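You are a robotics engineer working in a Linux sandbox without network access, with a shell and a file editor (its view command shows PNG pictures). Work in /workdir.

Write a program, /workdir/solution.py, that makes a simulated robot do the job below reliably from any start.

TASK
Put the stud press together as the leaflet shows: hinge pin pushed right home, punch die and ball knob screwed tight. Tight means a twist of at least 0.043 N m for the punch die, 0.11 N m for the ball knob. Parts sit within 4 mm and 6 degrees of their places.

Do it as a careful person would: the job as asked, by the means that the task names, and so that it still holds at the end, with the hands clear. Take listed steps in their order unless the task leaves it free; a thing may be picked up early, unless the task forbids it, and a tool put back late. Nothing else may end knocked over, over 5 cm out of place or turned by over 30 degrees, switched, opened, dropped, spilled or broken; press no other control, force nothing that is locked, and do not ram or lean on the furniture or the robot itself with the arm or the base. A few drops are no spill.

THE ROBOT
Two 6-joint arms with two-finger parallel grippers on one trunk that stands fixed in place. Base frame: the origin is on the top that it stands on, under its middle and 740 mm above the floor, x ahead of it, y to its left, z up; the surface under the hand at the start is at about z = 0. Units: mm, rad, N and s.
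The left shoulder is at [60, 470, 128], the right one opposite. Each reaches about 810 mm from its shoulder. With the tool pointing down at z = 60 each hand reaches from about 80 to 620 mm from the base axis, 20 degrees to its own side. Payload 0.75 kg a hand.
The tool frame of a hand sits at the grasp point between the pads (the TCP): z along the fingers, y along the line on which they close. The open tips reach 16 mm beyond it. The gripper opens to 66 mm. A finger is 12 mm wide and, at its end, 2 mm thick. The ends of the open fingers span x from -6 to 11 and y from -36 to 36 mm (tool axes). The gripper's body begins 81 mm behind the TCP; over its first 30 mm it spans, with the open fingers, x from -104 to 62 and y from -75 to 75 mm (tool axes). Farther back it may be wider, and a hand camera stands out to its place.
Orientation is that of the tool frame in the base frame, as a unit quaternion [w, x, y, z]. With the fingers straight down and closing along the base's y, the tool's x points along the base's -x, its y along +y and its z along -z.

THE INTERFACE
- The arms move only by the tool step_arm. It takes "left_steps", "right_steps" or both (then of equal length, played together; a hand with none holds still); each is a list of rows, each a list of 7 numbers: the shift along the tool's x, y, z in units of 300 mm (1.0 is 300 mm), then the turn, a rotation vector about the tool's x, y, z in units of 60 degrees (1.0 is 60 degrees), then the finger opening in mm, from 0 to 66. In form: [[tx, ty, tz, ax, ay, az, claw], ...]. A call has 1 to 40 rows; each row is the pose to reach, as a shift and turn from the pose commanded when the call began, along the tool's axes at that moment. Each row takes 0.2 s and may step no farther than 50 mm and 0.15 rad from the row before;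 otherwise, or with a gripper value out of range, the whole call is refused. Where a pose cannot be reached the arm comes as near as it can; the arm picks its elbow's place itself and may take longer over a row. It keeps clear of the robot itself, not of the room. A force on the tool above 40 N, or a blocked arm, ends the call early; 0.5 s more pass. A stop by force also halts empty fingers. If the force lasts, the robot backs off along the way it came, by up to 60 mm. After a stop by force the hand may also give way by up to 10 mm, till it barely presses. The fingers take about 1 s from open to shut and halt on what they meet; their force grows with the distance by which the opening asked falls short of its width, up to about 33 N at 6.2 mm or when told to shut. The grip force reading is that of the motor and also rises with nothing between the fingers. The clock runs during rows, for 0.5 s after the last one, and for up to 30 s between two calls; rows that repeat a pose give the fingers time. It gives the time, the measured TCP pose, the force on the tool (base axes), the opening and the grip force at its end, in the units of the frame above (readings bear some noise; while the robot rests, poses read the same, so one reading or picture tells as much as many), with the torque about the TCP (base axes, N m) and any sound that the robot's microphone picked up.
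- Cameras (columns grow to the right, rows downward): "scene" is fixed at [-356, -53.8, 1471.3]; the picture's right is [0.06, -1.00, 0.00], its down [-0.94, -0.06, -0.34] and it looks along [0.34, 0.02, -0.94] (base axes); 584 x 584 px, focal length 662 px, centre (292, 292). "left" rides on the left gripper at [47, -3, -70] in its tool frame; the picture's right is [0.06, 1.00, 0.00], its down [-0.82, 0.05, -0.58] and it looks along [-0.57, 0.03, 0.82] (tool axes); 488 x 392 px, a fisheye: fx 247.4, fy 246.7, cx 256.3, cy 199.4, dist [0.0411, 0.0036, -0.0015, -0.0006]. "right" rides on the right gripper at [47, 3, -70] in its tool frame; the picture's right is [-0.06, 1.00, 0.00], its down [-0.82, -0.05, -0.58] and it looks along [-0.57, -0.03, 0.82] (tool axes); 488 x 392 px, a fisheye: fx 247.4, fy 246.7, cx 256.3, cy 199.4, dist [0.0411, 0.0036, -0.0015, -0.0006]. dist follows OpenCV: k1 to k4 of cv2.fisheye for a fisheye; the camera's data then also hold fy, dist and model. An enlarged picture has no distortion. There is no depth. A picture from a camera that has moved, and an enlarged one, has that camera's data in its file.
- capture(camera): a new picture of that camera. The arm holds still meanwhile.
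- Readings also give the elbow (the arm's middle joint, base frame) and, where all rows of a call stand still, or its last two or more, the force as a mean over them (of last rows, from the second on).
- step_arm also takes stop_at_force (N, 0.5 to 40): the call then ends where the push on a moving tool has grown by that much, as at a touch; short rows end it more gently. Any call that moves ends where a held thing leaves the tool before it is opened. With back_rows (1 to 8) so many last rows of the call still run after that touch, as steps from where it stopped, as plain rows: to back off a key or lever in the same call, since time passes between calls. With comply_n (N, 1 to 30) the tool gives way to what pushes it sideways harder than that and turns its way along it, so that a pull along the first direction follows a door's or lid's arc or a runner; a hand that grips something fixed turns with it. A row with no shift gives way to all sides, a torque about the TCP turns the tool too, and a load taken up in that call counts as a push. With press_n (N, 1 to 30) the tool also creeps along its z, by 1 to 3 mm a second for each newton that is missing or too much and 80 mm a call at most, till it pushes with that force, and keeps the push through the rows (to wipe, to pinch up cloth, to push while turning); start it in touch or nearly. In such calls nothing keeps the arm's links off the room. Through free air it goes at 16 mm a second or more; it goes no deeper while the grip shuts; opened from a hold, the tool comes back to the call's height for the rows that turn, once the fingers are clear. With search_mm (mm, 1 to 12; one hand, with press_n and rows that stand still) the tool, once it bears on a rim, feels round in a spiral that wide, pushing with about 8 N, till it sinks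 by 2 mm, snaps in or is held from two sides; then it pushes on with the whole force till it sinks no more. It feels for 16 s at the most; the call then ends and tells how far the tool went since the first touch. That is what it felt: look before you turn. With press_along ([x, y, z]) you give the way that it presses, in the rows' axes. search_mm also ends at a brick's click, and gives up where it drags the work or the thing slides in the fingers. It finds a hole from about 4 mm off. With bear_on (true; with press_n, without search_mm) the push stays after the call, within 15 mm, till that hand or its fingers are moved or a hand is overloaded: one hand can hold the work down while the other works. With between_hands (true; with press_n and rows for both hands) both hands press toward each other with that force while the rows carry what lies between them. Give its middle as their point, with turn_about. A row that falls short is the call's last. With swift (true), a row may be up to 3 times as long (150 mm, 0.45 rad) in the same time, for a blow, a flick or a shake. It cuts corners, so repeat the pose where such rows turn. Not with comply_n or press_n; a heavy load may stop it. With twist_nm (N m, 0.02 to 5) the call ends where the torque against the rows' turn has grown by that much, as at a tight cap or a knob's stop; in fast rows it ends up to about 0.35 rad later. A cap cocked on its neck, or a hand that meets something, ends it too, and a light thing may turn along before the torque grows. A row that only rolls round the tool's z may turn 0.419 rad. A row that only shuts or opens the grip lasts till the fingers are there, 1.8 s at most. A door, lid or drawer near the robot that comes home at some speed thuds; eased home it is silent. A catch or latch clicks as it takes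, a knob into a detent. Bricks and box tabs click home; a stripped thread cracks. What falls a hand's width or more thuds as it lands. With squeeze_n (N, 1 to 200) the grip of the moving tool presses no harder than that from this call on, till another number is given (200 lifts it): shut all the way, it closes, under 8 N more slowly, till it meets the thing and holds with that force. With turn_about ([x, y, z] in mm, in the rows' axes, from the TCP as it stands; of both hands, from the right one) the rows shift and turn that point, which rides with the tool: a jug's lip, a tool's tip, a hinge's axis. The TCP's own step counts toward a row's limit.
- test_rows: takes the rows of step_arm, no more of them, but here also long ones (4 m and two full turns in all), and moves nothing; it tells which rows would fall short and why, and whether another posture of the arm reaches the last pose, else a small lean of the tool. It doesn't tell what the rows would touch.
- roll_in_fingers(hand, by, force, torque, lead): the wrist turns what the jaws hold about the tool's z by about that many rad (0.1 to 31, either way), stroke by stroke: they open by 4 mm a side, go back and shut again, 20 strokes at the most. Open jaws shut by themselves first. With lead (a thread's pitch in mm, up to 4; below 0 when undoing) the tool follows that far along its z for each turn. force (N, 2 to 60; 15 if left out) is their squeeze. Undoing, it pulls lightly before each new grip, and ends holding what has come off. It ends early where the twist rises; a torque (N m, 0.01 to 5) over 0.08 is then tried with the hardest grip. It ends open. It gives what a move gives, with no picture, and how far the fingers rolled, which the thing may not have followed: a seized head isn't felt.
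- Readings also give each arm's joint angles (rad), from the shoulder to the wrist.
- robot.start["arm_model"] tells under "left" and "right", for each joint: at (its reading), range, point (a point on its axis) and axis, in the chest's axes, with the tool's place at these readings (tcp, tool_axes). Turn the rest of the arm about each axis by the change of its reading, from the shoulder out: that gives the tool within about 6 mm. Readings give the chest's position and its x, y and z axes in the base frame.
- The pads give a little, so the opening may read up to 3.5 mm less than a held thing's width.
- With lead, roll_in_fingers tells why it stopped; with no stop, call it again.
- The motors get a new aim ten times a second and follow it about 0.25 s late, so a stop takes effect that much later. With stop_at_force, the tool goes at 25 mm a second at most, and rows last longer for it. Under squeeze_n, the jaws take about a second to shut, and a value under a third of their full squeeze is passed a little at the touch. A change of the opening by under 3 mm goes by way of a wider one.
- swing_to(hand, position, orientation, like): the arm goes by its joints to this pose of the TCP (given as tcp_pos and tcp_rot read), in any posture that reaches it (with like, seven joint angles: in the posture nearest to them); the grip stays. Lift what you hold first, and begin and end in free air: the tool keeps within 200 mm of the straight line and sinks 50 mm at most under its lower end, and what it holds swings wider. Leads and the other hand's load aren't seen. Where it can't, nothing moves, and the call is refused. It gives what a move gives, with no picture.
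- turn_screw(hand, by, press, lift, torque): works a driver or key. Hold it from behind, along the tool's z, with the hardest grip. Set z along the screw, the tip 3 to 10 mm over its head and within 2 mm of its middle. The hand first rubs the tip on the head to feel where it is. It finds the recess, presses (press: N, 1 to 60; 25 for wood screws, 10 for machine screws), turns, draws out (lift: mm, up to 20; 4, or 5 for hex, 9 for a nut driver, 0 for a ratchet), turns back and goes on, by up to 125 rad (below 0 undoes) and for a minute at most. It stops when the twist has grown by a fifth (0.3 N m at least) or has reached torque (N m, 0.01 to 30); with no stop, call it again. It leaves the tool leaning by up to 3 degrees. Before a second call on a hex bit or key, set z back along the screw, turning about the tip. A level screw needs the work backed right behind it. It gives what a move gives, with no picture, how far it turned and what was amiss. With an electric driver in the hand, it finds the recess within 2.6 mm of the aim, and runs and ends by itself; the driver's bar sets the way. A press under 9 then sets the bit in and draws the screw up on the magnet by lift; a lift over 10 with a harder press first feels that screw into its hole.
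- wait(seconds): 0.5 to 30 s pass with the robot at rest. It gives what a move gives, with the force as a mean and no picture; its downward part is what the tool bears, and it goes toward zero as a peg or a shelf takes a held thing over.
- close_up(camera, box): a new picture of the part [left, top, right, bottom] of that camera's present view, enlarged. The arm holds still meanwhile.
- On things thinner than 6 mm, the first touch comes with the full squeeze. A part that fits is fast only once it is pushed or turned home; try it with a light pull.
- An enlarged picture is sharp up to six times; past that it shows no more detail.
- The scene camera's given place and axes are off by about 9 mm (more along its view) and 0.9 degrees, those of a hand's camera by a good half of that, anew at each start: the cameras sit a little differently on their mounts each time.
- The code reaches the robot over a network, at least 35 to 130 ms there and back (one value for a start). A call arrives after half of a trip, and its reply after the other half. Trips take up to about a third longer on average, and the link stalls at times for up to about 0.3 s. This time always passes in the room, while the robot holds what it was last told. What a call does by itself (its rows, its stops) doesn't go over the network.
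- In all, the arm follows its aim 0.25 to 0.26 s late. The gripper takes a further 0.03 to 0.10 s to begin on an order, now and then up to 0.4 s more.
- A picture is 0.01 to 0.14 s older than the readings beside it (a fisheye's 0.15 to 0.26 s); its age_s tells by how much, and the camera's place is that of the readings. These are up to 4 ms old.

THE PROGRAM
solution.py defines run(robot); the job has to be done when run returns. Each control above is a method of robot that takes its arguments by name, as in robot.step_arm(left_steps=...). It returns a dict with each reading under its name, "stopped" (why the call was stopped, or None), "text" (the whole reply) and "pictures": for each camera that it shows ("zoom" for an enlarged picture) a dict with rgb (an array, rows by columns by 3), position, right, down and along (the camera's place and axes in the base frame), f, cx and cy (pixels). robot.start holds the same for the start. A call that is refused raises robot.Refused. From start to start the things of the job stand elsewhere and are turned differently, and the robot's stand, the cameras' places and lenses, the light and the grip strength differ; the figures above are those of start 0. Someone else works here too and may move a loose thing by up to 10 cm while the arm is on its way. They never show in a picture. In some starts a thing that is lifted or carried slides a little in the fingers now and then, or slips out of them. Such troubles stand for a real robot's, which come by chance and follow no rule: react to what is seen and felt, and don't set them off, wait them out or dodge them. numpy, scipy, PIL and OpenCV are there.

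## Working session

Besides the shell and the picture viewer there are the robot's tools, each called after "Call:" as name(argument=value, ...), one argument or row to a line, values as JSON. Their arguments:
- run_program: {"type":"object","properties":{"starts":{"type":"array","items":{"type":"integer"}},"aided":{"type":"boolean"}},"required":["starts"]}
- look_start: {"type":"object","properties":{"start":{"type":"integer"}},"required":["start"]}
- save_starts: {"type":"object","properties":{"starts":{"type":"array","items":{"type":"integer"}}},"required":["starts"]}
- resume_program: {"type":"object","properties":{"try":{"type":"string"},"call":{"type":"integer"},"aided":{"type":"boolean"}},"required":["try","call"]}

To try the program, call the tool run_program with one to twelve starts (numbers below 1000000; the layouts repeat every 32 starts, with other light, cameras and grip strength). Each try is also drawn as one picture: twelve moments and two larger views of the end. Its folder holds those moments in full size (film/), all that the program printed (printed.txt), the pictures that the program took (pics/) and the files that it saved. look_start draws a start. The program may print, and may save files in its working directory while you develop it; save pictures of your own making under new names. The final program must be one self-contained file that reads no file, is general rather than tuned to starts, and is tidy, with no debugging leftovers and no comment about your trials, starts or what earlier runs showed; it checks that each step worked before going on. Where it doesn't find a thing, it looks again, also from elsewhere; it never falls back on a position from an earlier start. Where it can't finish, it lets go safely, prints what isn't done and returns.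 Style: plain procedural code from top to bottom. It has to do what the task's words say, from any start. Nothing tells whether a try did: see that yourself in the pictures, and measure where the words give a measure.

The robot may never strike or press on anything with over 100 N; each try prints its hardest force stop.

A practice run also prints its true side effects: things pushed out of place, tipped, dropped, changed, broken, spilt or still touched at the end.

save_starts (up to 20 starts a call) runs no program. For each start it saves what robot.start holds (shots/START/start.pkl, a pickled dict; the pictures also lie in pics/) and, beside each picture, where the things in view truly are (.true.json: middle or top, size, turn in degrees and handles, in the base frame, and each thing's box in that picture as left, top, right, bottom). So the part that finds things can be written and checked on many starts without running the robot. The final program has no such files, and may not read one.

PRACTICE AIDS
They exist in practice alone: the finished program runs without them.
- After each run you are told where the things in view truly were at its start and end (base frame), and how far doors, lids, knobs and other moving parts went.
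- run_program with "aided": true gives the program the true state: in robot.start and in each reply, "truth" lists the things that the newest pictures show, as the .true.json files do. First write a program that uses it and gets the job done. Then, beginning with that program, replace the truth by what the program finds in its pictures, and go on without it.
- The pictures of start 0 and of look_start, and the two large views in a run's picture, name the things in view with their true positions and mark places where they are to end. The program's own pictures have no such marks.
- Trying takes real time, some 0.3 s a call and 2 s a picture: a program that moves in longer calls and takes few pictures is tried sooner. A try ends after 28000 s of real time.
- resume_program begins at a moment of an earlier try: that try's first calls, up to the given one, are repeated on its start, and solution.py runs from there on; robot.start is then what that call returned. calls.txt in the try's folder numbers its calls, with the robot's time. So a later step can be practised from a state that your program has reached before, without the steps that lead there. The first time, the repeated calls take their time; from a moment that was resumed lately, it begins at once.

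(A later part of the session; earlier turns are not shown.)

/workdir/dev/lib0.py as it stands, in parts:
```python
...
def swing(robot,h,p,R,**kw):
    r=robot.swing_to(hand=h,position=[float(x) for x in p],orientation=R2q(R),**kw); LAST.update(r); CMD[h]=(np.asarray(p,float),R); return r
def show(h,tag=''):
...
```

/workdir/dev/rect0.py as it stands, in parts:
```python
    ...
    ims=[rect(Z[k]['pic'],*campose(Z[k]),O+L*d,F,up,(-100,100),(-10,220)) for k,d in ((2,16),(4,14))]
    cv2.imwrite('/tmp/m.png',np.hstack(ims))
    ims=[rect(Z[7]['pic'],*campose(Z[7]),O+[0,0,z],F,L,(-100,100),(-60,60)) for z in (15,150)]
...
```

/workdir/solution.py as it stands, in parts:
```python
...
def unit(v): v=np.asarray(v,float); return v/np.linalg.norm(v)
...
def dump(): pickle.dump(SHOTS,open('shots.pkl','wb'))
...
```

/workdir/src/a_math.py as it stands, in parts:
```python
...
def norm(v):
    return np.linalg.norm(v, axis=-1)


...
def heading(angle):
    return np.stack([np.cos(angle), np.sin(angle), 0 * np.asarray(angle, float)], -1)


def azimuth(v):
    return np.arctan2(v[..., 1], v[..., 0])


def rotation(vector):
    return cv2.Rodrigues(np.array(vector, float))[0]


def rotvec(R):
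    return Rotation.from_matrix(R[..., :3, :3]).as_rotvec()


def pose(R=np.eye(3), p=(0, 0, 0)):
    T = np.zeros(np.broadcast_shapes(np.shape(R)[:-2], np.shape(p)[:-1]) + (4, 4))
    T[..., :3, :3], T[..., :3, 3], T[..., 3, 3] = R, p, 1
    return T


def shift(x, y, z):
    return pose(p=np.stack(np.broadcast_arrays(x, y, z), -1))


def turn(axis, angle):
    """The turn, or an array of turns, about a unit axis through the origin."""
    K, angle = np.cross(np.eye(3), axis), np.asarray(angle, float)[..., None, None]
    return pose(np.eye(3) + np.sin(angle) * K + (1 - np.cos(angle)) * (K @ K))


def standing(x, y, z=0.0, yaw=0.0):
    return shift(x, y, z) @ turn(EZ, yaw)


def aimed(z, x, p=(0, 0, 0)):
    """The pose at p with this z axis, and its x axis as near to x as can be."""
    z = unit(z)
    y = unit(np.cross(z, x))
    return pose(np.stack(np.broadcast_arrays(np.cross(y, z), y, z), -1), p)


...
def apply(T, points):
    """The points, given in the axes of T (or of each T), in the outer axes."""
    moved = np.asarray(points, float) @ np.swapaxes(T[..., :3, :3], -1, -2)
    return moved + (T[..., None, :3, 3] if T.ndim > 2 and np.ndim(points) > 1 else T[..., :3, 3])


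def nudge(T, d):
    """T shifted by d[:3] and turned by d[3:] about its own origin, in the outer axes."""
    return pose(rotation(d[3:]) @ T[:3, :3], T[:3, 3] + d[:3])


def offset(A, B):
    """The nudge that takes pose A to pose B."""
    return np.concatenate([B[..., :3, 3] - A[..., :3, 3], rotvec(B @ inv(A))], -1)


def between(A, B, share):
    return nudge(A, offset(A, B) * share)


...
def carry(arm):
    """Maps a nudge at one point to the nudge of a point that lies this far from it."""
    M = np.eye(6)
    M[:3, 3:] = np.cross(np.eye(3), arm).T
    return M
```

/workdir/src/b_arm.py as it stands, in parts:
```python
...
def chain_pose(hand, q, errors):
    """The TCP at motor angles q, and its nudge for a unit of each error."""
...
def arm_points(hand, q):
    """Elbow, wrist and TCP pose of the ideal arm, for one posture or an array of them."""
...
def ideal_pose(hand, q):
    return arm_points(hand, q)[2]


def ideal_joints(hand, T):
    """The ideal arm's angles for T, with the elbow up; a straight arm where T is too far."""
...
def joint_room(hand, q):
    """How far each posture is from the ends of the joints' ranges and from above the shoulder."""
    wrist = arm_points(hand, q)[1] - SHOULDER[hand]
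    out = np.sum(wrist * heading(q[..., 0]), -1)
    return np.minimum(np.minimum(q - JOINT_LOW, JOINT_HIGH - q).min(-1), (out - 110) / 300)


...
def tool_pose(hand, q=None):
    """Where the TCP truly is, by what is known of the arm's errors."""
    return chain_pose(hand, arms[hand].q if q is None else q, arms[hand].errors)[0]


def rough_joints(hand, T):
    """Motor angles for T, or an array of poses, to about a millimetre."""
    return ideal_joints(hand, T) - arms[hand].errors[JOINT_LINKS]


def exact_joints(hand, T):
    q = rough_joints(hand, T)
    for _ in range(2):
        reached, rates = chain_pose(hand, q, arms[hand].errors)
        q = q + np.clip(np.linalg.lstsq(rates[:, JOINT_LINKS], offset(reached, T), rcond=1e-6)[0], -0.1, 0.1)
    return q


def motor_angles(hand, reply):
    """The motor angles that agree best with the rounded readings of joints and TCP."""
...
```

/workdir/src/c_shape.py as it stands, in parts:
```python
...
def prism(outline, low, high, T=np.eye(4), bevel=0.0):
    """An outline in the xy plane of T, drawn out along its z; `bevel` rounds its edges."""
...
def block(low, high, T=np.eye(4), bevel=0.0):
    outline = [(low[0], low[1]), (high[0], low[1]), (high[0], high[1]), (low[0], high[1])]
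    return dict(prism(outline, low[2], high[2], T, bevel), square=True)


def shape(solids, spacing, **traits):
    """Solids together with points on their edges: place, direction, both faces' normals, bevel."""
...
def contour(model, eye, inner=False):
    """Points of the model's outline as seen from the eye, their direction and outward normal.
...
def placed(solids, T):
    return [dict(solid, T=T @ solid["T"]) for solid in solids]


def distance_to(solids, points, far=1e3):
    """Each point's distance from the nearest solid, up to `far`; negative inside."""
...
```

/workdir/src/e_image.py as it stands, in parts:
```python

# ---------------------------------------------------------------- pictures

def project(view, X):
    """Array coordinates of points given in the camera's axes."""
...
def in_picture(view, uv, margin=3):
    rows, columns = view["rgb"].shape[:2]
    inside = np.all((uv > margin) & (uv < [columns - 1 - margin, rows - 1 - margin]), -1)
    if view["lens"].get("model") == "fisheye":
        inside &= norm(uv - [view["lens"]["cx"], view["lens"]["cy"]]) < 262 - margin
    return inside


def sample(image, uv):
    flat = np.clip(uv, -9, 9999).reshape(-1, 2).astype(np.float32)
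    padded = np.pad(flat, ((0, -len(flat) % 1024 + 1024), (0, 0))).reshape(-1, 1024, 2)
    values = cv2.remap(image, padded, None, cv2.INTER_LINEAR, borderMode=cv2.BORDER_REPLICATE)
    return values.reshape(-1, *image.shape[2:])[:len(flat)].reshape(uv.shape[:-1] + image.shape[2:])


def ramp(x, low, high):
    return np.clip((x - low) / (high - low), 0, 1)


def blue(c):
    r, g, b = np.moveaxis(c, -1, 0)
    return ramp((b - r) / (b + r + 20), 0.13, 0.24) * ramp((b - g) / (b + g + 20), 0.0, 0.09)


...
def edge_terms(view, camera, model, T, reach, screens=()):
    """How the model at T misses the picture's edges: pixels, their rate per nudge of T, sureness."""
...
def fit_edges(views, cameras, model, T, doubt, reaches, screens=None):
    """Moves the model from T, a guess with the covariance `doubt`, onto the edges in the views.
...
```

```bash
cd /workdir && git mv -k src/e_image.py src/d_image.py 2>/dev/null; [ -f src/e_image.py ] && mv src/e_image.py src/d_image.py
cat > src/e_things.py <<'E'


# ---------------------------------------------------------------- the things and the room

# The frame's axes: x to its front, y to its left, z up the ram's axis from the table.
SIDEWAYS = aimed(-EY, EX)
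ANVIL_TOP, HEAD_BOTTOM, HEAD_TOP = 32.0, 98.0, 148.0
HINGE = np.array([-53.7, 0.0, 196.5])
FRAME_MIDDLE = shift(-35, 0, 0)
CHEEK = [(-38, 146), arc(HINGE[0], HINGE[2], 12.6, 3, 177, 15), (-69.4, 146)]
FRAME = [prism([arc(37, 34, 18, 0, 90, 15), arc(-107, 34, 18, 90, 180, 15), arc(-107, -34, 18, 180, 270, 15),
                arc(37, -34, 18, 270, 360, 15)], 0, 13.6, bevel=2),
         prism([(-119.2, 10), (-48.7, 10), (-72, 34), (-74, 42), arc(-58, 90.3, 16, 180, 100, 20), (-16.3, 112.2),
                (-16.3, 147.6), arc(-81, 117.6, 30, 90, 175, 17)], -15.1, 15.1, SIDEWAYS, 1),
         rod(18.8, HEAD_BOTTOM, HEAD_TOP, bevel=0.6),
         prism(CHEEK, 5.5, 15.8, SIDEWAYS, 0.5), prism(CHEEK, -15.8, -5.5, SIDEWAYS, 0.5)]
ANVIL = rod(16, 13, ANVIL_TOP)

MODELS = {
    "frame": shape(FRAME, 4, tint=blue),
    "cup": shape([rod(5, 0, 15), rod(11, 15, 29, bevel=1)], 2),
    "spring": shape([rod(11.2, 0, 30, bevel=1)], 2),
    "ram": shape([rod(8, 0, 91), rod(13.5, 91, 96)], 2),
    "punch": shape([rod(7.5, 0, 22), rod(3, 22, 30)], 1.5),
    "pin": shape([rod(4, 0, 36), rod(8, 36, 56)], 1.5),
    "knob": shape([rod(16.5, -16.5, 16.5, bevel=16)], 2),
    "lever": shape([prism([(-10, -10), (77, -10), (192, 51), (185, 64), (72, 11), (-10, 11)], -5, 5)], 3),
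    "die tray": shape([block((-112, -80, 0), (112, 80, 6)), block((-112, -80, 0), (-107, 80, 18)),
                       block((107, -80, 0), (112, 80, 18)), block((-112, -80, 0), (112, -75, 18)),
                       block((-112, 75, 0), (112, 80, 18)), block((-35, -60, 6), (80, 60, 46))], 5),
    "lever tray": shape([block((-140, -95, 0), (140, 95, 18))], 5),
    "leaflet": shape([prism([(0, 0), (193, 0), (147, 267), (140, 267)], -212, 212, SIDEWAYS)], 20),
}

TABLE = [block((-900, -1200, -300), (1200, 1200, 0))]
ROOM = [block((-900, 600, 0), (1200, 1200, 1500)), block((660, -1200, 0), (1200, 1200, 1500)),
        rod(48, 0, 75), rod(27, 0, 1500)]
ROOM += [rod(radius, 0, height, standing(*SHOULDER[hand][:2])) for hand in HANDS
         for radius, height in ((112, 25), (70, 170))]

world = {}


def obstacles(skip=()):
    """The solids of the room and of all things whose place is known."""
    solids = ROOM + ([] if "table" in skip else TABLE)
    for name, T in world.items():
        if name not in skip:
            solids = solids + placed(MODELS[name]["solids"] + [ANVIL] * (name == "frame"), T)
    return solids


def hand_limbs(opening):
    """The hand as tapered rods in the tool's axes: two ends and two radii each."""
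    limbs = [((x, -62, -80), (x, 62, -80), 15, 15) for x in (-8, 8)]
    limbs += [((0, -42, -108), (0, 42, -108), 27, 27), ((0, 0, -125), (0, 0, -200), 36, 42),
              ((25, 0, -89), (51, 0, -87), 7, 14), ((-42, 0, -128), (-84, 0, -122), 18, 31)]
    for side in (-1, 1):
        tip, root = side * (opening / 2 + 1.2), side * (opening / 2 + 17)
        limbs += [((4 * x, tip, 14), (17 * x, root, -55), 2, 10) for x in (-1, 0, 1)]
    return limbs


def hand_balls(opening):
    balls = []
    for a, b, ra, rb in hand_limbs(opening):
        count = int(norm(np.subtract(a, b)) / (0.6 * (ra + rb))) + 2
        balls.append(np.linspace((*a, ra), (*b, rb), count))
    return np.vstack(balls)


def limb_solid(a, b, radius):
    T = aimed(np.subtract(b, a), (0.3, 0.5, 0.7), a)
    return rod(radius, -radius, norm(np.subtract(b, a)) + radius, T, radius - 0.1)


def arm_solids(hand):
    """The arm where it stands, with what it holds."""
    arm = arms[hand]
    elbow, wrist, T = arm_points(hand, arm.q + arm.errors[JOINT_LINKS])
    solids = [limb_solid(a, b, (ra + 2 * rb) / 3) for a, b, ra, rb in hand_limbs(arm.gap)]
    if arm.held:
        solids += placed(MODELS[arm.held]["solids"], arm.grip)
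    return placed(solids, T) + [limb_solid(SHOULDER[hand], elbow, 42), limb_solid(elbow, wrist, 42)]


def other(hand):
    return HANDS[1 - HANDS.index(hand)]


def surroundings(hand, skip=()):
    return obstacles(skip) + ([] if other(hand) in skip else arm_solids(other(hand)))


def clearance(hand, q, solids, opening=None, load=None):
    """How far the arm keeps from the solids in each posture, up to 30 mm.

    `load` is the name of a held thing and its pose in the tool's axes.
    """
    elbow, wrist, T = arm_points(hand, np.atleast_2d(q) + arms[hand].errors[JOINT_LINKS])
    balls = hand_balls(arms[hand].opening if opening is None else opening)
    if load:
        rim = MODELS[load[0]]["edges"][:, :3]
        balls = np.vstack([balls, np.pad(apply(load[1], rim[::len(rim) // 60 + 1]), ((0, 0), (0, 1)))])
    share = np.linspace(0, 1, 8)[:, None]
    links = [elbow[:, None] + (wrist - elbow)[:, None] * share,
             elbow[:, None] + (SHOULDER[hand] - elbow)[:, None] * share[1:4]]
    points = np.concatenate([apply(T, balls[:, :3])] + links, 1)
    radii = np.append(balls[:, 3], [42.0] * 11)
    gaps = np.zeros(points.shape[:2])
    for group, far in ((radii <= 10, 40), (radii > 10, 72)):
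        gaps[:, group] = distance_to(solids, points[:, group].reshape(-1, 3), far).reshape(len(T), -1)
    return np.minimum((gaps - radii).min(1), 30)
E
cat > src/f_motion.py <<'E'


# ---------------------------------------------------------------- moving

class Setback(Exception):
    """A step did not work out."""


# Half the width of the band within which friction holds each joint, a little understated.
BAND = np.array([4.5, 5.5, 6.5, 3.0, 2.5, 3.5]) * 1e-3
link = SimpleNamespace(robot=None, dice=np.random.default_rng(0))


def take_readings(reply):
    for hand, arm in arms.items():
        arm.q = motor_angles(hand, reply)
        arm.gap, arm.squeeze = reply[hand + "_finger_gap"], reply[hand + "_finger_force"]
        arm.force, arm.torque = np.array(reply[hand + "_contact_force"]), np.array(reply[hand + "_torque"])
    return reply


def rows_between(start, poses, opening):
    steps = inv(start) @ poses
    return np.column_stack([steps[:, :3, 3] / 300, rotvec(steps) / (60 * DEG), [opening] * len(steps)]).tolist()


def drive(hand, path, opening=None, rest=0, lean=False, **options):
    """Leads the motors through the postures of `path`, one a row, taking up each joint's friction.

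    The path counts from where the arm stands; with `lean`, from where it was last sent,
    so that a push on something stays on.
    """
    arm = arms[hand]
    arm.opening = float(np.clip(arm.opening if opening is None else opening, 0, 66))
    arm.goal = arm.goal if lean else arm.q
    path = list(path) or [arm.goal]
    path += path[-1:] * rest
    for first in range(0, len(path), 40):
        aims, plays, before = [arm.goal + arm.play * BAND], [], arm.goal
        for q in path[first:first + 40]:
            plays.append(np.clip((plays or [arm.play])[-1] + (q - before) / 5e-4, -1, 1))
            aims.append(q + plays[-1] * BAND)
            before = q
        poses = ideal_pose(hand, np.array(aims))
        rows = rows_between(poses[0], poses[1:], arm.opening)
        reply = take_readings(link.robot.step_arm(**{hand + "_steps": rows}, **options))
        arm.goal, arm.play = before, plays[-1]
        if reply["stopped"]:
            arm.goal, arm.play = arm.q, np.zeros(6)
            break
    return reply


def paced(hand, corners, pace=1.0):
    """Rows along straight lines in joint space that start and end gently."""
    fine = np.vstack([corners[:1]] + [np.linspace(a, b, 41)[1:] for a, b in zip(corners, corners[1:])])
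    poses = ideal_pose(hand, fine)
    steps = offset(poses[:-1], poses[1:])
    cost = np.max([norm(steps[:, :3]) / 38, norm(steps[:, 3:]) / 0.115, np.abs(np.diff(fine, axis=0)).max(1) / 0.17], 0)
    done = np.append(0, np.cumsum(cost / pace + 1e-9))
    count = int(done[-1] + 2.2)
    speed = np.minimum(np.minimum(np.arange(count) + 1, count - np.arange(count)) / 2.5, 1)
    marks = np.cumsum(speed) / speed.sum() * done[-1]
    return np.stack([np.interp(marks, done, column) for column in fine.T], 1)


def find_route(hand, start, end, solids):
    """Corners of a way through joint space that keeps clear of the solids, or None."""
    arm = arms[hand]
    load = (arm.held, arm.grip) if arm.held else None
    room = np.minimum(joint_room(hand, np.array([start, end])).min(), 0) - 0.02
    ends = clearance(hand, [start, end], solids, load=load)
    scale = np.array([600, 600, 500, 220, 220, 110])

    def free(a, b):
        q = np.linspace(a, b, int(norm((b - a) * scale) / 16) + 2)
        need = np.min([np.full(len(q), 22), ends[0] - 1.5 + 0.08 * norm((q - start) * scale),
                       ends[1] - 1.5 + 0.08 * norm((q - end) * scale)], 0)
        return np.all(joint_room(hand, q) > room) and np.all(clearance(hand, q, solids, load=load) > need)

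    if free(start, end):
        return [start, end]
    trees = [[[start]], [[end]]]
    for count in range(500):
        grown, facing = trees[count % 2], trees[1 - count % 2]
        base = grown[link.dice.integers(len(grown))]
        raised = ideal_pose(hand, base[-1])
        if count % 6 < 4:
            raised[:3, 3] += link.dice.normal((0, 0, 60), 40) - raised[:3, 2] * link.dice.uniform(0, 70)
            q = ideal_joints(hand, raised)
        else:
            q = base[-1] + (link.dice.uniform(JOINT_LOW, JOINT_HIGH) - base[-1]) * link.dice.uniform(0.1, 0.5)
        if free(base[-1], q):
            grown.append(base + [q])
            for branch in sorted(facing, key=lambda way: norm((way[-1] - q) * scale))[:2]:
                if free(q, branch[-1]):
                    route = grown[-1] + branch[::-1]
                    route = route[::-1] if count % 2 else route
                    for i in range(len(route) - 2, 0, -1):
                        if free(route[i - 1], route[i + 1]):
                            del route[i]
                    return route
    return None


def travel(hand, target, opening=None, rest=0, skip=()):
    """Goes through free air to a pose or a posture."""
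    arm = arms[hand]
    end = exact_joints(hand, target) if np.ndim(target) == 2 else target
    route = find_route(hand, arm.q, end, surroundings(hand, skip))
    if route is None:
        raise Setback(f"the {hand} arm has no free way")
    reply = drive(hand, paced(hand, np.array(route)), opening, rest)
    if reply["stopped"]:
        raise Setback(f"the {hand} arm was stopped on its way: {reply['stopped']}")


def line(hand, start, end, step, pivot=np.eye(4)):
    """Postures in which a point of the tool goes straight from one pose to another."""
    a, b = start @ pivot, end @ pivot
    d = offset(a, b)
    count = int(max(norm(d[:3]) / step, norm(d[3:]) / min(0.1, step / 150))) + 1
    return [exact_joints(hand, between(a, b, (k + 1) / count) @ inv(pivot)) for k in range(count)]


def slide(hand, target, step=10.0, lean=False, pivot=np.eye(4), **options):
    """Goes straight to a pose, by so many mm a row."""
    start = tool_pose(hand, arms[hand].goal if lean else None)
    return drive(hand, line(hand, start, target, step, pivot), lean=lean, **options)


def settle(hand, target, within=0.8, tries=6, weights=(1, 1, 1)):
    """Corrects the arm until the TCP rests at the target, leaving alone the joints that are right."""
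    arm = arms[hand]
    aim = exact_joints(hand, target)
    for _ in range(tries):
        reached, rates = chain_pose(hand, arm.q, arm.errors)
        miss = offset(reached, target)
        if norm(miss[:3] * weights) < within and norm(miss[3:]) < 0.012 * max(within, 1):
            return True
        rates = rates[:, JOINT_LINKS] * np.append(weights, [60] * 3)[:, None]
        moving = np.abs(aim - arm.q) * norm(rates.T) > np.array([2.0, 2.0, 1.6, 0, 0, 0]) * within
        step = np.zeros(6)
        step[moving] = np.linalg.lstsq(rates[:, moving], rates @ (aim - arm.q), rcond=0.05)[0]
        step[np.abs(step) * norm(rates.T) < 0.3 * within] = 0
        drive(hand, np.linspace(arm.q, arm.q + np.clip(step, -0.06, 0.06), 3)[1:])
    return norm(offset(tool_pose(hand), target)[:3] * weights) < within


def set_fingers(hand, opening, lean=False, **options):
    return drive(hand, [], opening, rest=2, lean=lean, **options)


def moved(T, x=0.0, y=0.0, z=0.0):
    """T shifted along the base's axes."""
    return shift(x, y, z) @ T


def back(T, distance):
    """T drawn back along its own z."""
    return T @ shift(0, 0, -distance)


def posture_cost(hand, q):
    """Grows toward the ends of the joints' ranges, a straight wrist and a stretched arm."""
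    room = joint_room(hand, q)
    cost = 12 * ramp(room, 0.35, 0) ** 2 + 6 * ramp(q[..., 4], 0.7, 0.2) + 4 * ramp(q[..., 2], 1.2, 0.5)
    return np.where(room > 0, cost + 0.4 * np.abs(q[..., 3]) + 0.2 * np.abs(q[..., 5]), np.inf)


def rate_poses(hand, poses, solids, opening=None, load=None, want=15.0, need=2.0):
    """The cost of each row of poses that the arm has to pass in turn; infinite where it cannot."""
    q = rough_joints(hand, poses)
    cost = posture_cost(hand, q).max(1)
    cost[np.abs(np.diff(q, axis=1)).max((1, 2), initial=0) > 1.5] = np.inf
    gap = np.full(len(q), 30.0)
    for k in range(q.shape[1]):
        i = np.flatnonzero(np.isfinite(cost) & (gap > need))
        if len(i):
            gap[i] = np.minimum(gap[i], clearance(hand, q[i, k], solids, opening, load))
    return np.where(gap > need, cost + 20 * ramp(gap, want, need) ** 2, np.inf)


def park(hand):
    side = np.sign(SHOULDER[hand][1])
    travel(hand, aimed(-EZ, -heading(-0.5 * side), (270, 360 * side, 300)))
E
cat > src/g_sight.py <<'E'


# ---------------------------------------------------------------- looking, and learning the arms' errors

CAMERA = shift(47, 0, -70) @ turn(EY, -35 * DEG) @ turn(EZ, np.pi / 2)
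ARM_NOISE = np.diag([0.25] * 3 + [0.0012] * 3) ** 2
survey = SimpleNamespace(sightings=[], stands=[], doubt=np.diag(np.tile(ARM_DOUBT, 2) ** 2))


def as_view(hand, picture):
    """A picture with the posture in which it was taken."""
    arm = arms[hand]
    told = pose(np.stack([picture["right"], picture["down"], picture["along"]], 1), picture["position"])
    if not hasattr(arm, "mount"):
        arm.mount = inv(ideal_pose(hand, arm.q)) @ pose(rotation(rotvec(told)), told[:3, 3])
    lens = {key: picture[key] for key in ("f", "fy", "cx", "cy", "dist", "model") if key in picture}
    rgb = cv2.GaussianBlur(np.asarray(picture["rgb"], np.float32), (0, 0), 0.6)
    return dict(rgb=rgb, lens=lens, hand=hand, q=arm.q, gap=arm.gap)


def snap(hand):
    return as_view(hand, link.robot.capture(camera=hand)["pictures"][hand])


def zoom(hand, view, point, radius):
    """An enlarged picture of a ball round the point, which the view shows."""
    X = apply(inv(camera_pose(view)), point)
    half = np.clip(view["lens"]["f"] * radius / norm(X), 42, 190)
    size = np.array(view["rgb"].shape[1::-1])
    middle = np.clip(project(view, X), half, size - half)
    box = np.round([*middle - half, *middle + half]).tolist()
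    return as_view(hand, link.robot.close_up(camera=hand, box=box)["pictures"]["zoom"])


def mount_pose(hand):
    return nudge(arms[hand].mount, arms[hand].errors[-6:])


def camera_pose(view):
    return tool_pose(view["hand"], view["q"]) @ mount_pose(view["hand"])


def camera_rates(view, point):
    """The camera's pose, and how each of the arm's errors moves a point that it sees."""
    T, rates = chain_pose(view["hand"], view["q"], arms[view["hand"]].errors)
    camera = T @ mount_pose(view["hand"])
    from_camera = carry(point - camera[:3, 3])
    rates = np.hstack([carry(point - T[:3, 3]) @ rates, from_camera @ np.kron(np.eye(2), T[:3, :3])])
    both = np.zeros((6, len(survey.doubt)))
    first = HANDS.index(view["hand"]) * len(ARM_DOUBT)
    both[:, first:first + len(ARM_DOUBT)] = rates
    return camera, both, from_camera @ ARM_NOISE @ from_camera.T


def stand_rates(index):
    """How x, y and yaw of one of the frame's stands move it."""
    rates = np.zeros((6, len(survey.doubt)))
    rates[[0, 1, 5], 2 * len(ARM_DOUBT) + 3 * index + np.arange(3)] = 1
    return rates


def new_stand(T, mm, rad):
    """Notes that the frame now stands near T."""
    survey.stands.append(np.array([T[0, 3], T[1, 3], azimuth(T[:3, 0])]))
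    survey.doubt = np.pad(survey.doubt, (0, 3))
    survey.doubt[-3:, -3:] = np.diag([mm, mm, rad]) ** 2
    world["frame"] = standing(T[0, 3], T[1, 3], 0, azimuth(T[:3, 0]))


def adjust():
    """Finds the errors of both arms and the frame's stands that explain all sightings best."""
    belief = 1 / np.append(np.tile(ARM_DOUBT, 2), [100, 100, 1] * len(survey.stands)) ** 2
    for _ in range(4):
        A = np.diag(belief)
        b = -belief * np.concatenate([arms[hand].errors for hand in HANDS] + [np.zeros(3)] * len(survey.stands))
        for seen in survey.sightings:
            x, y, yaw = survey.stands[seen["stand"]]
            T = standing(x, y, 0, yaw)
            camera, rates, noise = camera_rates(seen, T[:3, 3])
            rates = stand_rates(seen["stand"]) - rates
            miss = offset(T, camera @ seen["pose"])
            weight = np.linalg.solve(np.eye(6) + seen["gained"] @ noise, seen["gained"])
            weight = weight / (1 + seen.get("misfit", 0) / 30)
            A, b = A + rates.T @ weight @ rates, b + rates.T @ weight @ miss
            seen["terms"] = rates, miss, weight
        survey.doubt = np.linalg.inv(A)
        step = survey.doubt @ b
        for seen in survey.sightings:
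            rates, miss, weight = seen.pop("terms")
            seen["misfit"] = (miss - rates @ step) @ weight @ (miss - rates @ step)
        for hand, part in zip(HANDS, step[:2 * len(ARM_DOUBT)].reshape(2, -1)):
            arms[hand].errors = arms[hand].errors + part
        survey.stands = list(survey.stands + step[2 * len(ARM_DOUBT):].reshape(-1, 3))
    x, y, yaw = survey.stands[-1]
    world["frame"] = standing(x, y, 0, yaw)


def screens(view, skip=()):
    """What may hide a thing in the view: the fingers, the other arm and the known things."""
    fingers = [limb_solid(a, np.add(a, np.subtract(b, a) * 0.5), 6) for a, b, _, _ in hand_limbs(view["gap"])[6:]]
    fingers += [limb_solid(np.add(a, b) / 2, b, 11) for a, b, _, _ in hand_limbs(view["gap"])[6:]]
    solids = placed(fingers, tool_pose(view["hand"], view["q"])) + ROOM[2:]
    for name, T in world.items():
        if name not in skip:
            solids += placed(MODELS[name]["solids"], T)
    return solids + arm_solids(other(view["hand"]))


def reaches_for(view, camera, point, doubt):
    """Pixels over which to look for edges, from coarse to fine."""
    spread = np.sqrt(np.trace(doubt[:3, :3])) * view["lens"]["f"] / norm(point - camera[:3, 3])
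    return [reach for reach in (24, 16, 11, 7, 5) if reach < 3 * spread + 3] + [3, 3, 2]


def sight_frame(view, guess=None):
    """Fits the frame's outline in the view and learns from it. Tells whether it was found."""
    T = world["frame"] if guess is None else guess
    camera, rates, noise = camera_rates(view, T[:3, 3])
    rates = stand_rates(len(survey.stands) - 1) - rates
    doubt = 2 * (rates @ survey.doubt @ rates.T + noise)
    lifted = carry(100 * EZ) @ doubt @ carry(100 * EZ).T
    T, gained, share = fit_edges([view], [camera], MODELS["frame"], T, doubt,
                                 reaches_for(view, camera, T[:3, 3] + 100 * EZ, lifted), [screens(view, ["frame"])])
    if share < 0.5:
        return False
    survey.sightings.append(dict(hand=view["hand"], q=view["q"], pose=inv(camera) @ T, gained=gained,
                                 stand=len(survey.stands) - 1, share=share))
    adjust()
    return True


def outline_score(view, camera, tinted, model, T, shifts, reach):
    """For T moved by each shift: how much more of the tint lies just inside its outline than outside."""
    points, _, out = contour(model, apply(inv(T), camera[:3, 3]))
    points, out = apply(T, points[::2]), out[::2] @ T[:3, :3].T
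    sides = points + shifts[:, None] + np.reshape([-reach, reach], (2, 1, 1, 1)) * out
    uv = project(view, apply(inv(camera), sides))
    inside, outside = sample(tinted, uv)
    return np.mean((inside - outside) * in_picture(view, uv[1]), -1)


def search_frame(view):
    """The frame's likeliest stands in a view from above, best first."""
    camera, tinted = camera_pose(view), cv2.GaussianBlur(blue(view["rgb"]), (0, 0), 2.0)
    found = []
    middles = [(200, 0)]
    for span, pitch in ((150, 10), (18, 4)):
        grid = np.arange(-span, span + 1, pitch)
        shifts = np.stack(np.meshgrid(grid, grid, 0), -1).reshape(-1, 3)
        found = []
        for k, yaw in enumerate(np.arange(0, 360, 10) * DEG):
            T = standing(*middles[k % len(middles)], 0, yaw) @ inv(FRAME_MIDDLE)
            scores = outline_score(view, camera, tinted, MODELS["frame"], T, shifts, 3 + pitch / 3)
            found.append((scores.max(), moved(T, *shifts[scores.argmax()])))
        middles = [(T @ FRAME_MIDDLE)[:2, 3] for _, T in found]
    return sorted(found, key=lambda item: -item[0])


def camera_at(eyes, target, ups):
    """Tool poses whose camera looks from each eye at the target; the fingers show on the `ups` side."""
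    cameras = aimed(np.subtract(target, eyes), np.cross(ups, np.subtract(target, eyes)), eyes)
    return cameras @ turn(EX, 8 * DEG) @ inv(CAMERA)
E
cat > dev/core.py <<'E'
import glob,pickle,sys,time,os,json
for _f in sorted(glob.glob('/workdir/src/[a-z]_*.py')): exec(compile(open(_f).read(),_f,'exec'))
exec(open('/workdir/dev/tools.py').read())
E
cat > dev/tools.py <<'E'
import pickle,os,time
np.set_printoptions(precision=2,suppress=True,linewidth=170)
def draw(view,camera,items,sc=1,found=True,scr=()):
    im=np.clip(view['rgb'],0,255).astype(np.uint8)[...,::-1].copy(); im=cv2.resize(im,None,fx=sc,fy=sc,interpolation=cv2.INTER_CUBIC)
    for model,T in items:
        P,_,_=contour(model,apply(inv(T),camera[:3,3]),model.get('inner',False)); uv=project(view,apply(inv(camera)@T,P))
        if found:
            m,r,s,e=edge_terms(view,camera,model,T,3,scr)
            for u in e[s>0.15]: cv2.circle(im,tuple(np.round(((u+.5)*sc-.5)*8).astype(int)),6,(0,255,0),-1,cv2.LINE_AA,3)
        for u in uv[in_picture(view,uv)]: cv2.circle(im,tuple(np.round(((u+.5)*sc-.5)*8).astype(int)),5,(0,0,255),-1,cv2.LINE_AA,3)
    return im
def sheet(ims,cols,fn='/tmp/m.png'):
    h=max(i.shape[0] for i in ims); w=max(i.shape[1] for i in ims); W=np.zeros((h*((len(ims)+cols-1)//cols),w*cols,3),np.uint8)
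    for k,i in enumerate(ims): W[k//cols*h:k//cols*h+i.shape[0],k%cols*w:k%cols*w+i.shape[1]]=i
    cv2.imwrite(fn,W)
def toview(pic): return dict(rgb=cv2.GaussianBlur(pic['rgb'].astype(np.float32),(0,0),0.6),lens={k:v for k,v in pic.items() if k!='rgb'})
def campose(pic): return pose(np.stack([pic['right'],pic['down'],pic['along']],1),pic['position'])
def rect(view,C,O,U,V,ur,vr,sc=4,grid=10):
    u=np.arange(ur[0],ur[1],1/sc); v=np.arange(vr[1],vr[0],-1/sc); uu,vv=np.meshgrid(u,v)
    X=np.array(O)+uu[...,None]*np.array(U)+vv[...,None]*np.array(V)
    m=project(view,apply(inv(C),X)).astype(np.float32); im=cv2.remap(np.clip(view['rgb'],0,255).astype(np.uint8)[...,::-1].copy(),m,None,cv2.INTER_CUBIC)
    o=im.copy()
    for g in range(int(np.ceil(ur[0]/grid))*grid,int(ur[1]),grid):
        x=int((g-ur[0])*sc); cv2.line(o,(x,0),(x,9999),(0,255,255),1)
        if g%(2*grid)==0: [cv2.putText(i,str(g),(x+2,12),0,0.4,(0,0,255),1) for i in (im,o)]
    for g in range(int(np.ceil(vr[0]/grid))*grid,int(vr[1]),grid):
        y=int((vr[1]-g)*sc); cv2.line(o,(0,y),(9999,y),(0,255,255),1)
        if g%(2*grid)==0: [cv2.putText(i,str(g),(2,y-2),0,0.4,(0,0,255),1) for i in (im,o)]
    return cv2.addWeighted(im,0.75,o,0.25,0)
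E
cd dev; python3 - <<'E'
from core import *
st=pickle.load(open('../shots/0/start.pkl','rb')); take_readings(st)
for h in HANDS:
    v=as_view(h,st['pictures'][h]); print(offset(arms[h].mount,CAMERA)*[1,1,1,57,57,57]); print(arms[h].q, ideal_joints(h,ideal_pose(h,arms[h].q)))
world['frame']=standing(137,29,0,172*DEG)
t=time.time(); S=surroundings('left'); print(time.time()-t, len(hand_balls(66)))
t=time.time(); print(clearance('left',np.tile(arms['left'].q,(50,1)),S)[0],time.time()-t)
print(camera_at(np.array([[280,50,450.]]),(200,0,60),-EY))
E
```

```text
[ 0.09  2.75  0.14 -0.01  0.22  3.4 ]
[-0.11 -0.29  1.44 -0.    2.02 -0.11] [-0.11 -0.29  1.44 -0.    2.02 -0.11]
[-1.34 -2.02  0.66 -0.04  0.17 -3.43]
[ 0.   -0.33  1.59 -0.    1.9   0.01] [ 0.   -0.33  1.59 -0.    1.9   0.01]
0.002971649169921875 96
30.0 0.005478858947753906
[[[  0.12   0.98  -0.16 263.07]
  [  0.81  -0.     0.59  52.89]
  [  0.57  -0.2   -0.79 367.45]
  [  0.     0.     0.     1.  ]]]
```

```bash
cd /workdir && sed -i 's/turn(EX, 8 \* DEG)/turn(EX, -6 * DEG)/' src/g_sight.py && cat >> src/g_sight.py <<'E'


def viewpoints(hand, target, distances, elevations, count=160, skip=()):
    """Random tool poses from which the hand's camera sees the target, and what each costs."""
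    dice = link.dice
    rise = dice.uniform(*elevations, count) * DEG
    away = heading(dice.uniform(-np.pi, np.pi, count)) * np.cos(rise)[:, None] + np.outer(np.sin(rise), EZ)
    away[:, :2] += 0.3 * unit(SHOULDER[hand] - target)[:2] * np.cos(rise)[:, None]
    eyes = target + unit(away) * dice.uniform(*distances, (count, 1))
    poses = camera_at(eyes, target, dice.normal(size=(count, 3)))
    load = (arms[hand].held, arms[hand].grip) if arms[hand].held else None
    cost = rate_poses(hand, poses[:, None], surroundings(hand, skip), load=load, want=30, need=20)
    cost += 1.5 * np.abs(rough_joints(hand, poses) - arms[hand].q).max(1)
    return poses[np.isfinite(cost)], cost[np.isfinite(cost)]


def go_to_best(hand, poses, cost, **options):
    """Travels to the cheapest pose that there is a way to, and tells which it was."""
    for i in np.argsort(cost)[:6]:
        if np.isfinite(cost[i]):
            end = exact_joints(hand, poses[i])
            route = find_route(hand, arms[hand].q, end, surroundings(hand))
            if route:
                follow_route(hand, route, **options)
                return i
    raise Setback(f"the {hand} arm has no free way")


def study_frame(hand, count):
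    """Looks at the frame from the sides that tell most about the arm's errors."""
    for _ in range(count):
        middle = apply(world["frame"], (-40, 0, 100))
        poses, cost = viewpoints(hand, middle, (230, 300), (10, 70), 300)
        for i, T in enumerate(poses):
            _, rates, noise = camera_rates(dict(hand=hand, q=rough_joints(hand, T)), middle)
            rates = stand_rates(len(survey.stands) - 1) - rates
            cost[i] -= 2.5 * np.linalg.slogdet(rates @ survey.doubt @ rates.T + 2 * noise)[1]
        go_to_best(hand, poses, cost, rest=2)
        sight_frame(snap(hand))


def find_frame(hand):
    """Looks down on the middle of the table until the frame is found."""
    side = np.sign(SHOULDER[hand][1])
    for x, y in ((270, 110), (200, 150), (320, 190), (150, 210)):
        travel(hand, camera_at((x, y * side, 440), (200, 0, 60), (0, -side, 0)), rest=2)
        view = snap(hand)
        for score, T in search_frame(view)[:3]:
            if not survey.sightings and score > 0.3:
                survey.stands, survey.doubt = [], survey.doubt[:2 * len(ARM_DOUBT), :2 * len(ARM_DOUBT)]
                new_stand(T, 20, 0.1)
            if score > 0.3 and sight_frame(view, T):
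                return view
    raise Setback("the frame was not found")
E
python3 - <<'E'
s=open('/workdir/src/f_motion.py').read()
s=s.replace('''def travel(hand, target, opening=None, rest=0, skip=()):
    """Goes through free air to a pose or a posture."""
    arm = arms[hand]
    end = exact_joints(hand, target) if np.ndim(target) == 2 else target
    route = find_route(hand, arm.q, end, surroundings(hand, skip))
    if route is None:
        raise Setback(f"the {hand} arm has no free way")
    reply = drive(hand, paced(hand, np.array(route)), opening, rest)
    if reply["stopped"]:
        raise Setback(f"the {hand} arm was stopped on its way: {reply['stopped']}")
''','''def follow_route(hand, route, opening=None, rest=0):
    reply = drive(hand, paced(hand, np.array(route)), opening, rest)
    if reply["stopped"]:
        raise Setback(f"the {hand} arm was stopped on its way: {reply['stopped']}")


def travel(hand, target, skip=(), **options):
    """Goes to a pose through free air."""
    route = find_route(hand, arms[hand].q, exact_joints(hand, target), surroundings(hand, skip))
    if route is None:
        raise Setback(f"the {hand} arm has no free way")
    follow_route(hand, route, **options)
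''')
open('/workdir/src/f_motion.py','w').write(s)
s=open('/workdir/src/e_things.py').read()
s=s.replace('''world = {}
''','''# Until they are found, these things count as filling all the room that they may take.
UNSEEN = {"frame": [block((40, -150, 0), (350, 170, 215))], "die tray": [block((-100, 0, 0), (350, 420, 105))],
          "lever tray": [block((-100, -400, 0), (350, 0, 45))],
          "leaflet": [prism([(285, 0), (600, 0), (600, 270), (430, 270)], -360, 360, SIDEWAYS)]}

world = {}
''').replace('''    solids = ROOM + ([] if "table" in skip else TABLE)
''','''    solids = ROOM + ([] if "table" in skip else TABLE) + [solid for name in UNSEEN.keys() - world.keys() for solid in UNSEEN[name]]
''')
open('/workdir/src/e_things.py','w').write(s)
E
cat > dev/harness.py <<'E'

import sys,traceback
DEV=SimpleNamespace(n=0,t=0,truth={},views=[],last=None,t0=time.time())
def log(*a):
    with open('log.txt','a') as f: print(f'[{DEV.n} {DEV.t:.0f}s]',*[np.round(x,2) if isinstance(x,(float,np.floating)) else x for x in a],file=f)
NAMES={'stud press frame':'frame','cup die':'cup','return spring':'spring','press lever':'lever','hinge pin':'pin','punch die':'punch','ball knob':'knob','stud press leaflet':'leaflet'}
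def _note(r):
    for t in r.get('truth') or []: DEV.truth[NAMES.get(t['name'],t['name'])]=t
    if 't' in r: DEV.t=r['t']
    DEV.last=r
def extra(r): return [l for l in r['text'].split('\n') if l and not l.startswith(('left_','right_','chest','t:','left joints','right joints'))]
class Proxy:
    def __init__(s,r): s.r=r; s.start=r.start; s.Refused=r.Refused; _note(r.start)
    def __getattr__(s,k):
        def f(**kw):
            DEV.n+=1; r=getattr(s.r,k)(**kw); _note(r)
            if k not in('capture','close_up') and (extra(r) or r.get('stopped')): log('   >',k,{a:b for a,b in kw.items() if 'steps' not in a},r.get('stopped'),extra(r))
            return r
        return f
_as_view=as_view
def as_view(hand,picture):
    v=_as_view(hand,picture); v['n']=DEV.n
    os.makedirs('views',exist_ok=True)
    pickle.dump(dict(v,rgb=picture['rgb'],truth=dict(DEV.truth),world=dict(world),arms={h:dict(vars(a)) for h,a in arms.items()}),open(f'views/{DEV.n:04d}.pkl','wb'))
    return v
def checkpoint(tag,**more):
    pickle.dump(dict(n=DEV.n,arms={h:vars(a) for h,a in arms.items()},world=world,survey=vars(survey),truth=DEV.truth,more=more,job=vars(job) if 'job' in globals() else {}),open(f'cp_{tag}.pkl','wb')); log('CHECKPOINT',tag,'call',DEV.n,'real',round(time.time()-DEV.t0))
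def restore(path):
    d=pickle.load(open(path,'rb')); DEV.n=d['n']; DEV.truth=d['truth']
    for h in HANDS: vars(arms[h]).update(d['arms'][h])
    world.clear(); world.update(d['world']); vars(survey).update(d['survey'])
    if 'job' in globals(): vars(job).update(d['job'])
    return d['more']
def begin(robot):
    link.robot=Proxy(robot)
    if 'left_tcp_pos' in robot.start: take_readings(robot.start)
def truth(*names):
    link.robot.capture(camera='scene'); F=world.get('frame',np.eye(4))
    log('TRUTH',[(n,DEV.truth[n]['centre'],'in frame',apply(inv(F),DEV.truth[n]['centre']).round(1).tolist(),DEV.truth[n]['yaw'],DEV.truth[n]['tilt']) for n in names if n in DEV.truth])
def st(h,tag='',ref=None):
    a=arms[h]; T=tool_pose(h); F=world['frame']
    log(tag,h[0],'tcp(frame)',apply(inv(F),T[:3,3]).round(1),'lag',(offset(T,tool_pose(h,a.goal))*[1,1,1,57,57,57]).round(1),'F',(a.force@F[:3,:3]).round(1),'T',(a.torque@F[:3,:3]).round(2),'gap',a.gap,a.squeeze)
def true_frame():
    t=DEV.truth['frame']; return standing(*t['centre'][:2],0,(t['yaw']-90)*DEG)@inv(FRAME_MIDDLE)
E
cat > dev/build.py <<'E'
import glob,sys
s=''.join(open(f).read() for f in sorted(glob.glob('/workdir/src/[a-z]_*.py')))
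if len(sys.argv)>1: s+=''.join(open(f'/workdir/dev/{n}.py').read() for n in ['tools','harness']+sys.argv[1:])
compile(s,'solution.py','exec'); open('/workdir/solution.py','w').write(s); print(len(s.split('\n')),'lines')
E
cat > dev/exp2.py <<'E'
def report(h):
    log(h,'offs',(arms[h].errors[JOINT_LINKS]*57.3).round(2),'mount',(arms[h].errors[-6:]*[1,1,1,57,57,57]).round(1),'frame err',(offset(true_frame(),world['frame'])[[0,1,5]]*[1,1,57]).round(1),[(round(s['share'],2),round(s['misfit'],1)) for s in survey.sightings if s['hand']==h])
def run(robot):
    begin(robot)
    for h in HANDS: as_view(h,robot.start['pictures'][h])
    park('right')
    for h in HANDS:
        find_frame(h); report(h)
        for k in range(4):
            study_frame(h,2); report(h)
        park(h)
    checkpoint('cal')
    h='left'
    for p in ((250,200,200),(150,250,150),(200,100,280)):
        T=aimed(-EZ,EX,p); travel(h,T)
        for k in range(5):
            log('settle',(offset(tool_pose(h),T)*[1,1,1,57,57,57]).round(1))
            if settle(h,T,0.5,1): break
        log('end',(offset(tool_pose(h),T)*[1,1,1,57,57,57]).round(1))
        for k in range(3):
            slide(h,moved(T,z=-8*(k+1)),4,lean=True); log('slide',(offset(tool_pose(h),moved(T,z=-8*(k+1)))*[1,1,1,57,57,57]).round(1))
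E
python3 dev/build.py exp2
```

```text
1089 lines
```

Call:
run_program(
  starts=[2,15],
  aided=true,
)

```text
start 2: the program ran to its end; ended at 109 s after 66 calls; force stops 0; side effects: none; picture: runs/011_start2/film.png
truly, at the start (base frame, mm): stud press frame middle [240.0, 11.0, 105.0], turned 162.0 degrees; cup die middle [150.0, 245.0, 46.0], turned -90.0 degrees; return spring middle [150.0, 175.0, 61.0], turned -90.0 degrees; ram middle [27.0, 89.0, 48.0], turned 13.0 degrees; press lever middle [176.0, -212.0, 23.0], turned -72.0 degrees; hinge pin middle [300.0, 152.0, 7.0], turned 8.0 degrees; punch die middle [92.0, 27.0, 15.0], turned 168.0 degrees; ball knob middle [-6.0, -203.0, 16.0], turned -150.0 degrees; stud press leaflet middle [438.0, 10.0, 133.0], turned -88.0 degrees; lever tray middle [165.0, -205.0, 9.0], turned -90.0 degrees; die tray middle [165.0, 210.0, 29.0], turned -90.0 degrees
truly, at the end (base frame, mm): stud press frame middle [240.0, 11.0, 105.0], turned 162.0 degrees; cup die middle [150.0, 245.0, 46.0], turned -90.0 degrees; return spring middle [150.0, 175.0, 61.0], turned -90.0 degrees; ram middle [27.0, 89.0, 48.0], turned 13.0 degrees; press lever middle [176.0, -212.0, 23.0], turned -72.0 degrees; hinge pin middle [300.0, 152.0, 7.0], turned 8.0 degrees; punch die middle [92.0, 27.0, 15.0], turned 168.0 degrees; ball knob middle [-6.0, -203.0, 16.0], turned -150.0 degrees; die tray middle [165.0, 210.0, 29.0], turned -90.0 degrees; stud press leaflet middle [438.0, 10.0, 133.0], turned -88.0 degrees; lever tray middle [165.0, -205.0, 9.0], turned -90.0 degrees

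start 15: the program crashed; ended at 71 s after 36 calls; force stops 0; side effects: none; picture: runs/011_start15/film.png
truly, at the start (base frame, mm): stud press frame middle [218.0, 15.0, 105.0], turned -15.0 degrees; cup die middle [150.0, 245.0, 46.0], turned -90.0 degrees; return spring middle [150.0, 175.0, 61.0], turned -90.0 degrees; ram middle [216.0, 298.0, 48.0], turned -73.0 degrees; press lever middle [165.0, -240.0, 23.0], turned -70.0 degrees; hinge pin middle [284.0, 225.0, 13.0], turned 97.0 degrees; punch die middle [105.0, 178.0, 21.0], turned 31.0 degrees; ball knob middle [90.0, -19.0, 16.0], turned -90.0 degrees; stud press leaflet middle [447.0, -96.0, 133.0], turned -94.0 degrees; die tray middle [165.0, 210.0, 29.0], turned -90.0 degrees; lever tray middle [153.0, -234.0, 9.0], turned -88.0 degrees
truly, at the end (base frame, mm): stud press frame middle [218.0, 15.0, 105.0], turned -15.0 degrees; cup die middle [150.0, 245.0, 46.0], turned -90.0 degrees; return spring middle [150.0, 175.0, 61.0], turned -90.0 degrees; ram middle [216.0, 298.0, 48.0], turned -73.0 degrees; press lever middle [165.0, -240.0, 23.0], turned -70.0 degrees; hinge pin middle [284.0, 225.0, 13.0], turned 97.0 degrees; punch die middle [105.0, 178.0, 21.0], turned 31.0 degrees; ball knob middle [90.0, -19.0, 16.0], turned -90.0 degrees; stud press leaflet middle [447.0, -96.0, 133.0], turned -94.0 degrees; die tray middle [165.0, 210.0, 29.0], turned -90.0 degrees; lever tray middle [153.0, -234.0, 9.0], turned -88.0 degrees
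Traceback (most recent call last):
  File "solution.py", line 1077, in run
    study_frame(h,2); report(h)
    ~~~~~~~~~~~^^^^^
  File "solution.py", line 978, in study_frame
    go_to_best(hand, poses, cost, rest=2)
    ~~~~~~~~~~^^^^^^^^^^^^^^^^^^^^^^^^^^^
  File "solution.py", line 966, in go_to_best
    raise Setback(f"the {hand} arm has no free way")
<run_path>.Setback: the right arm has no free way
```

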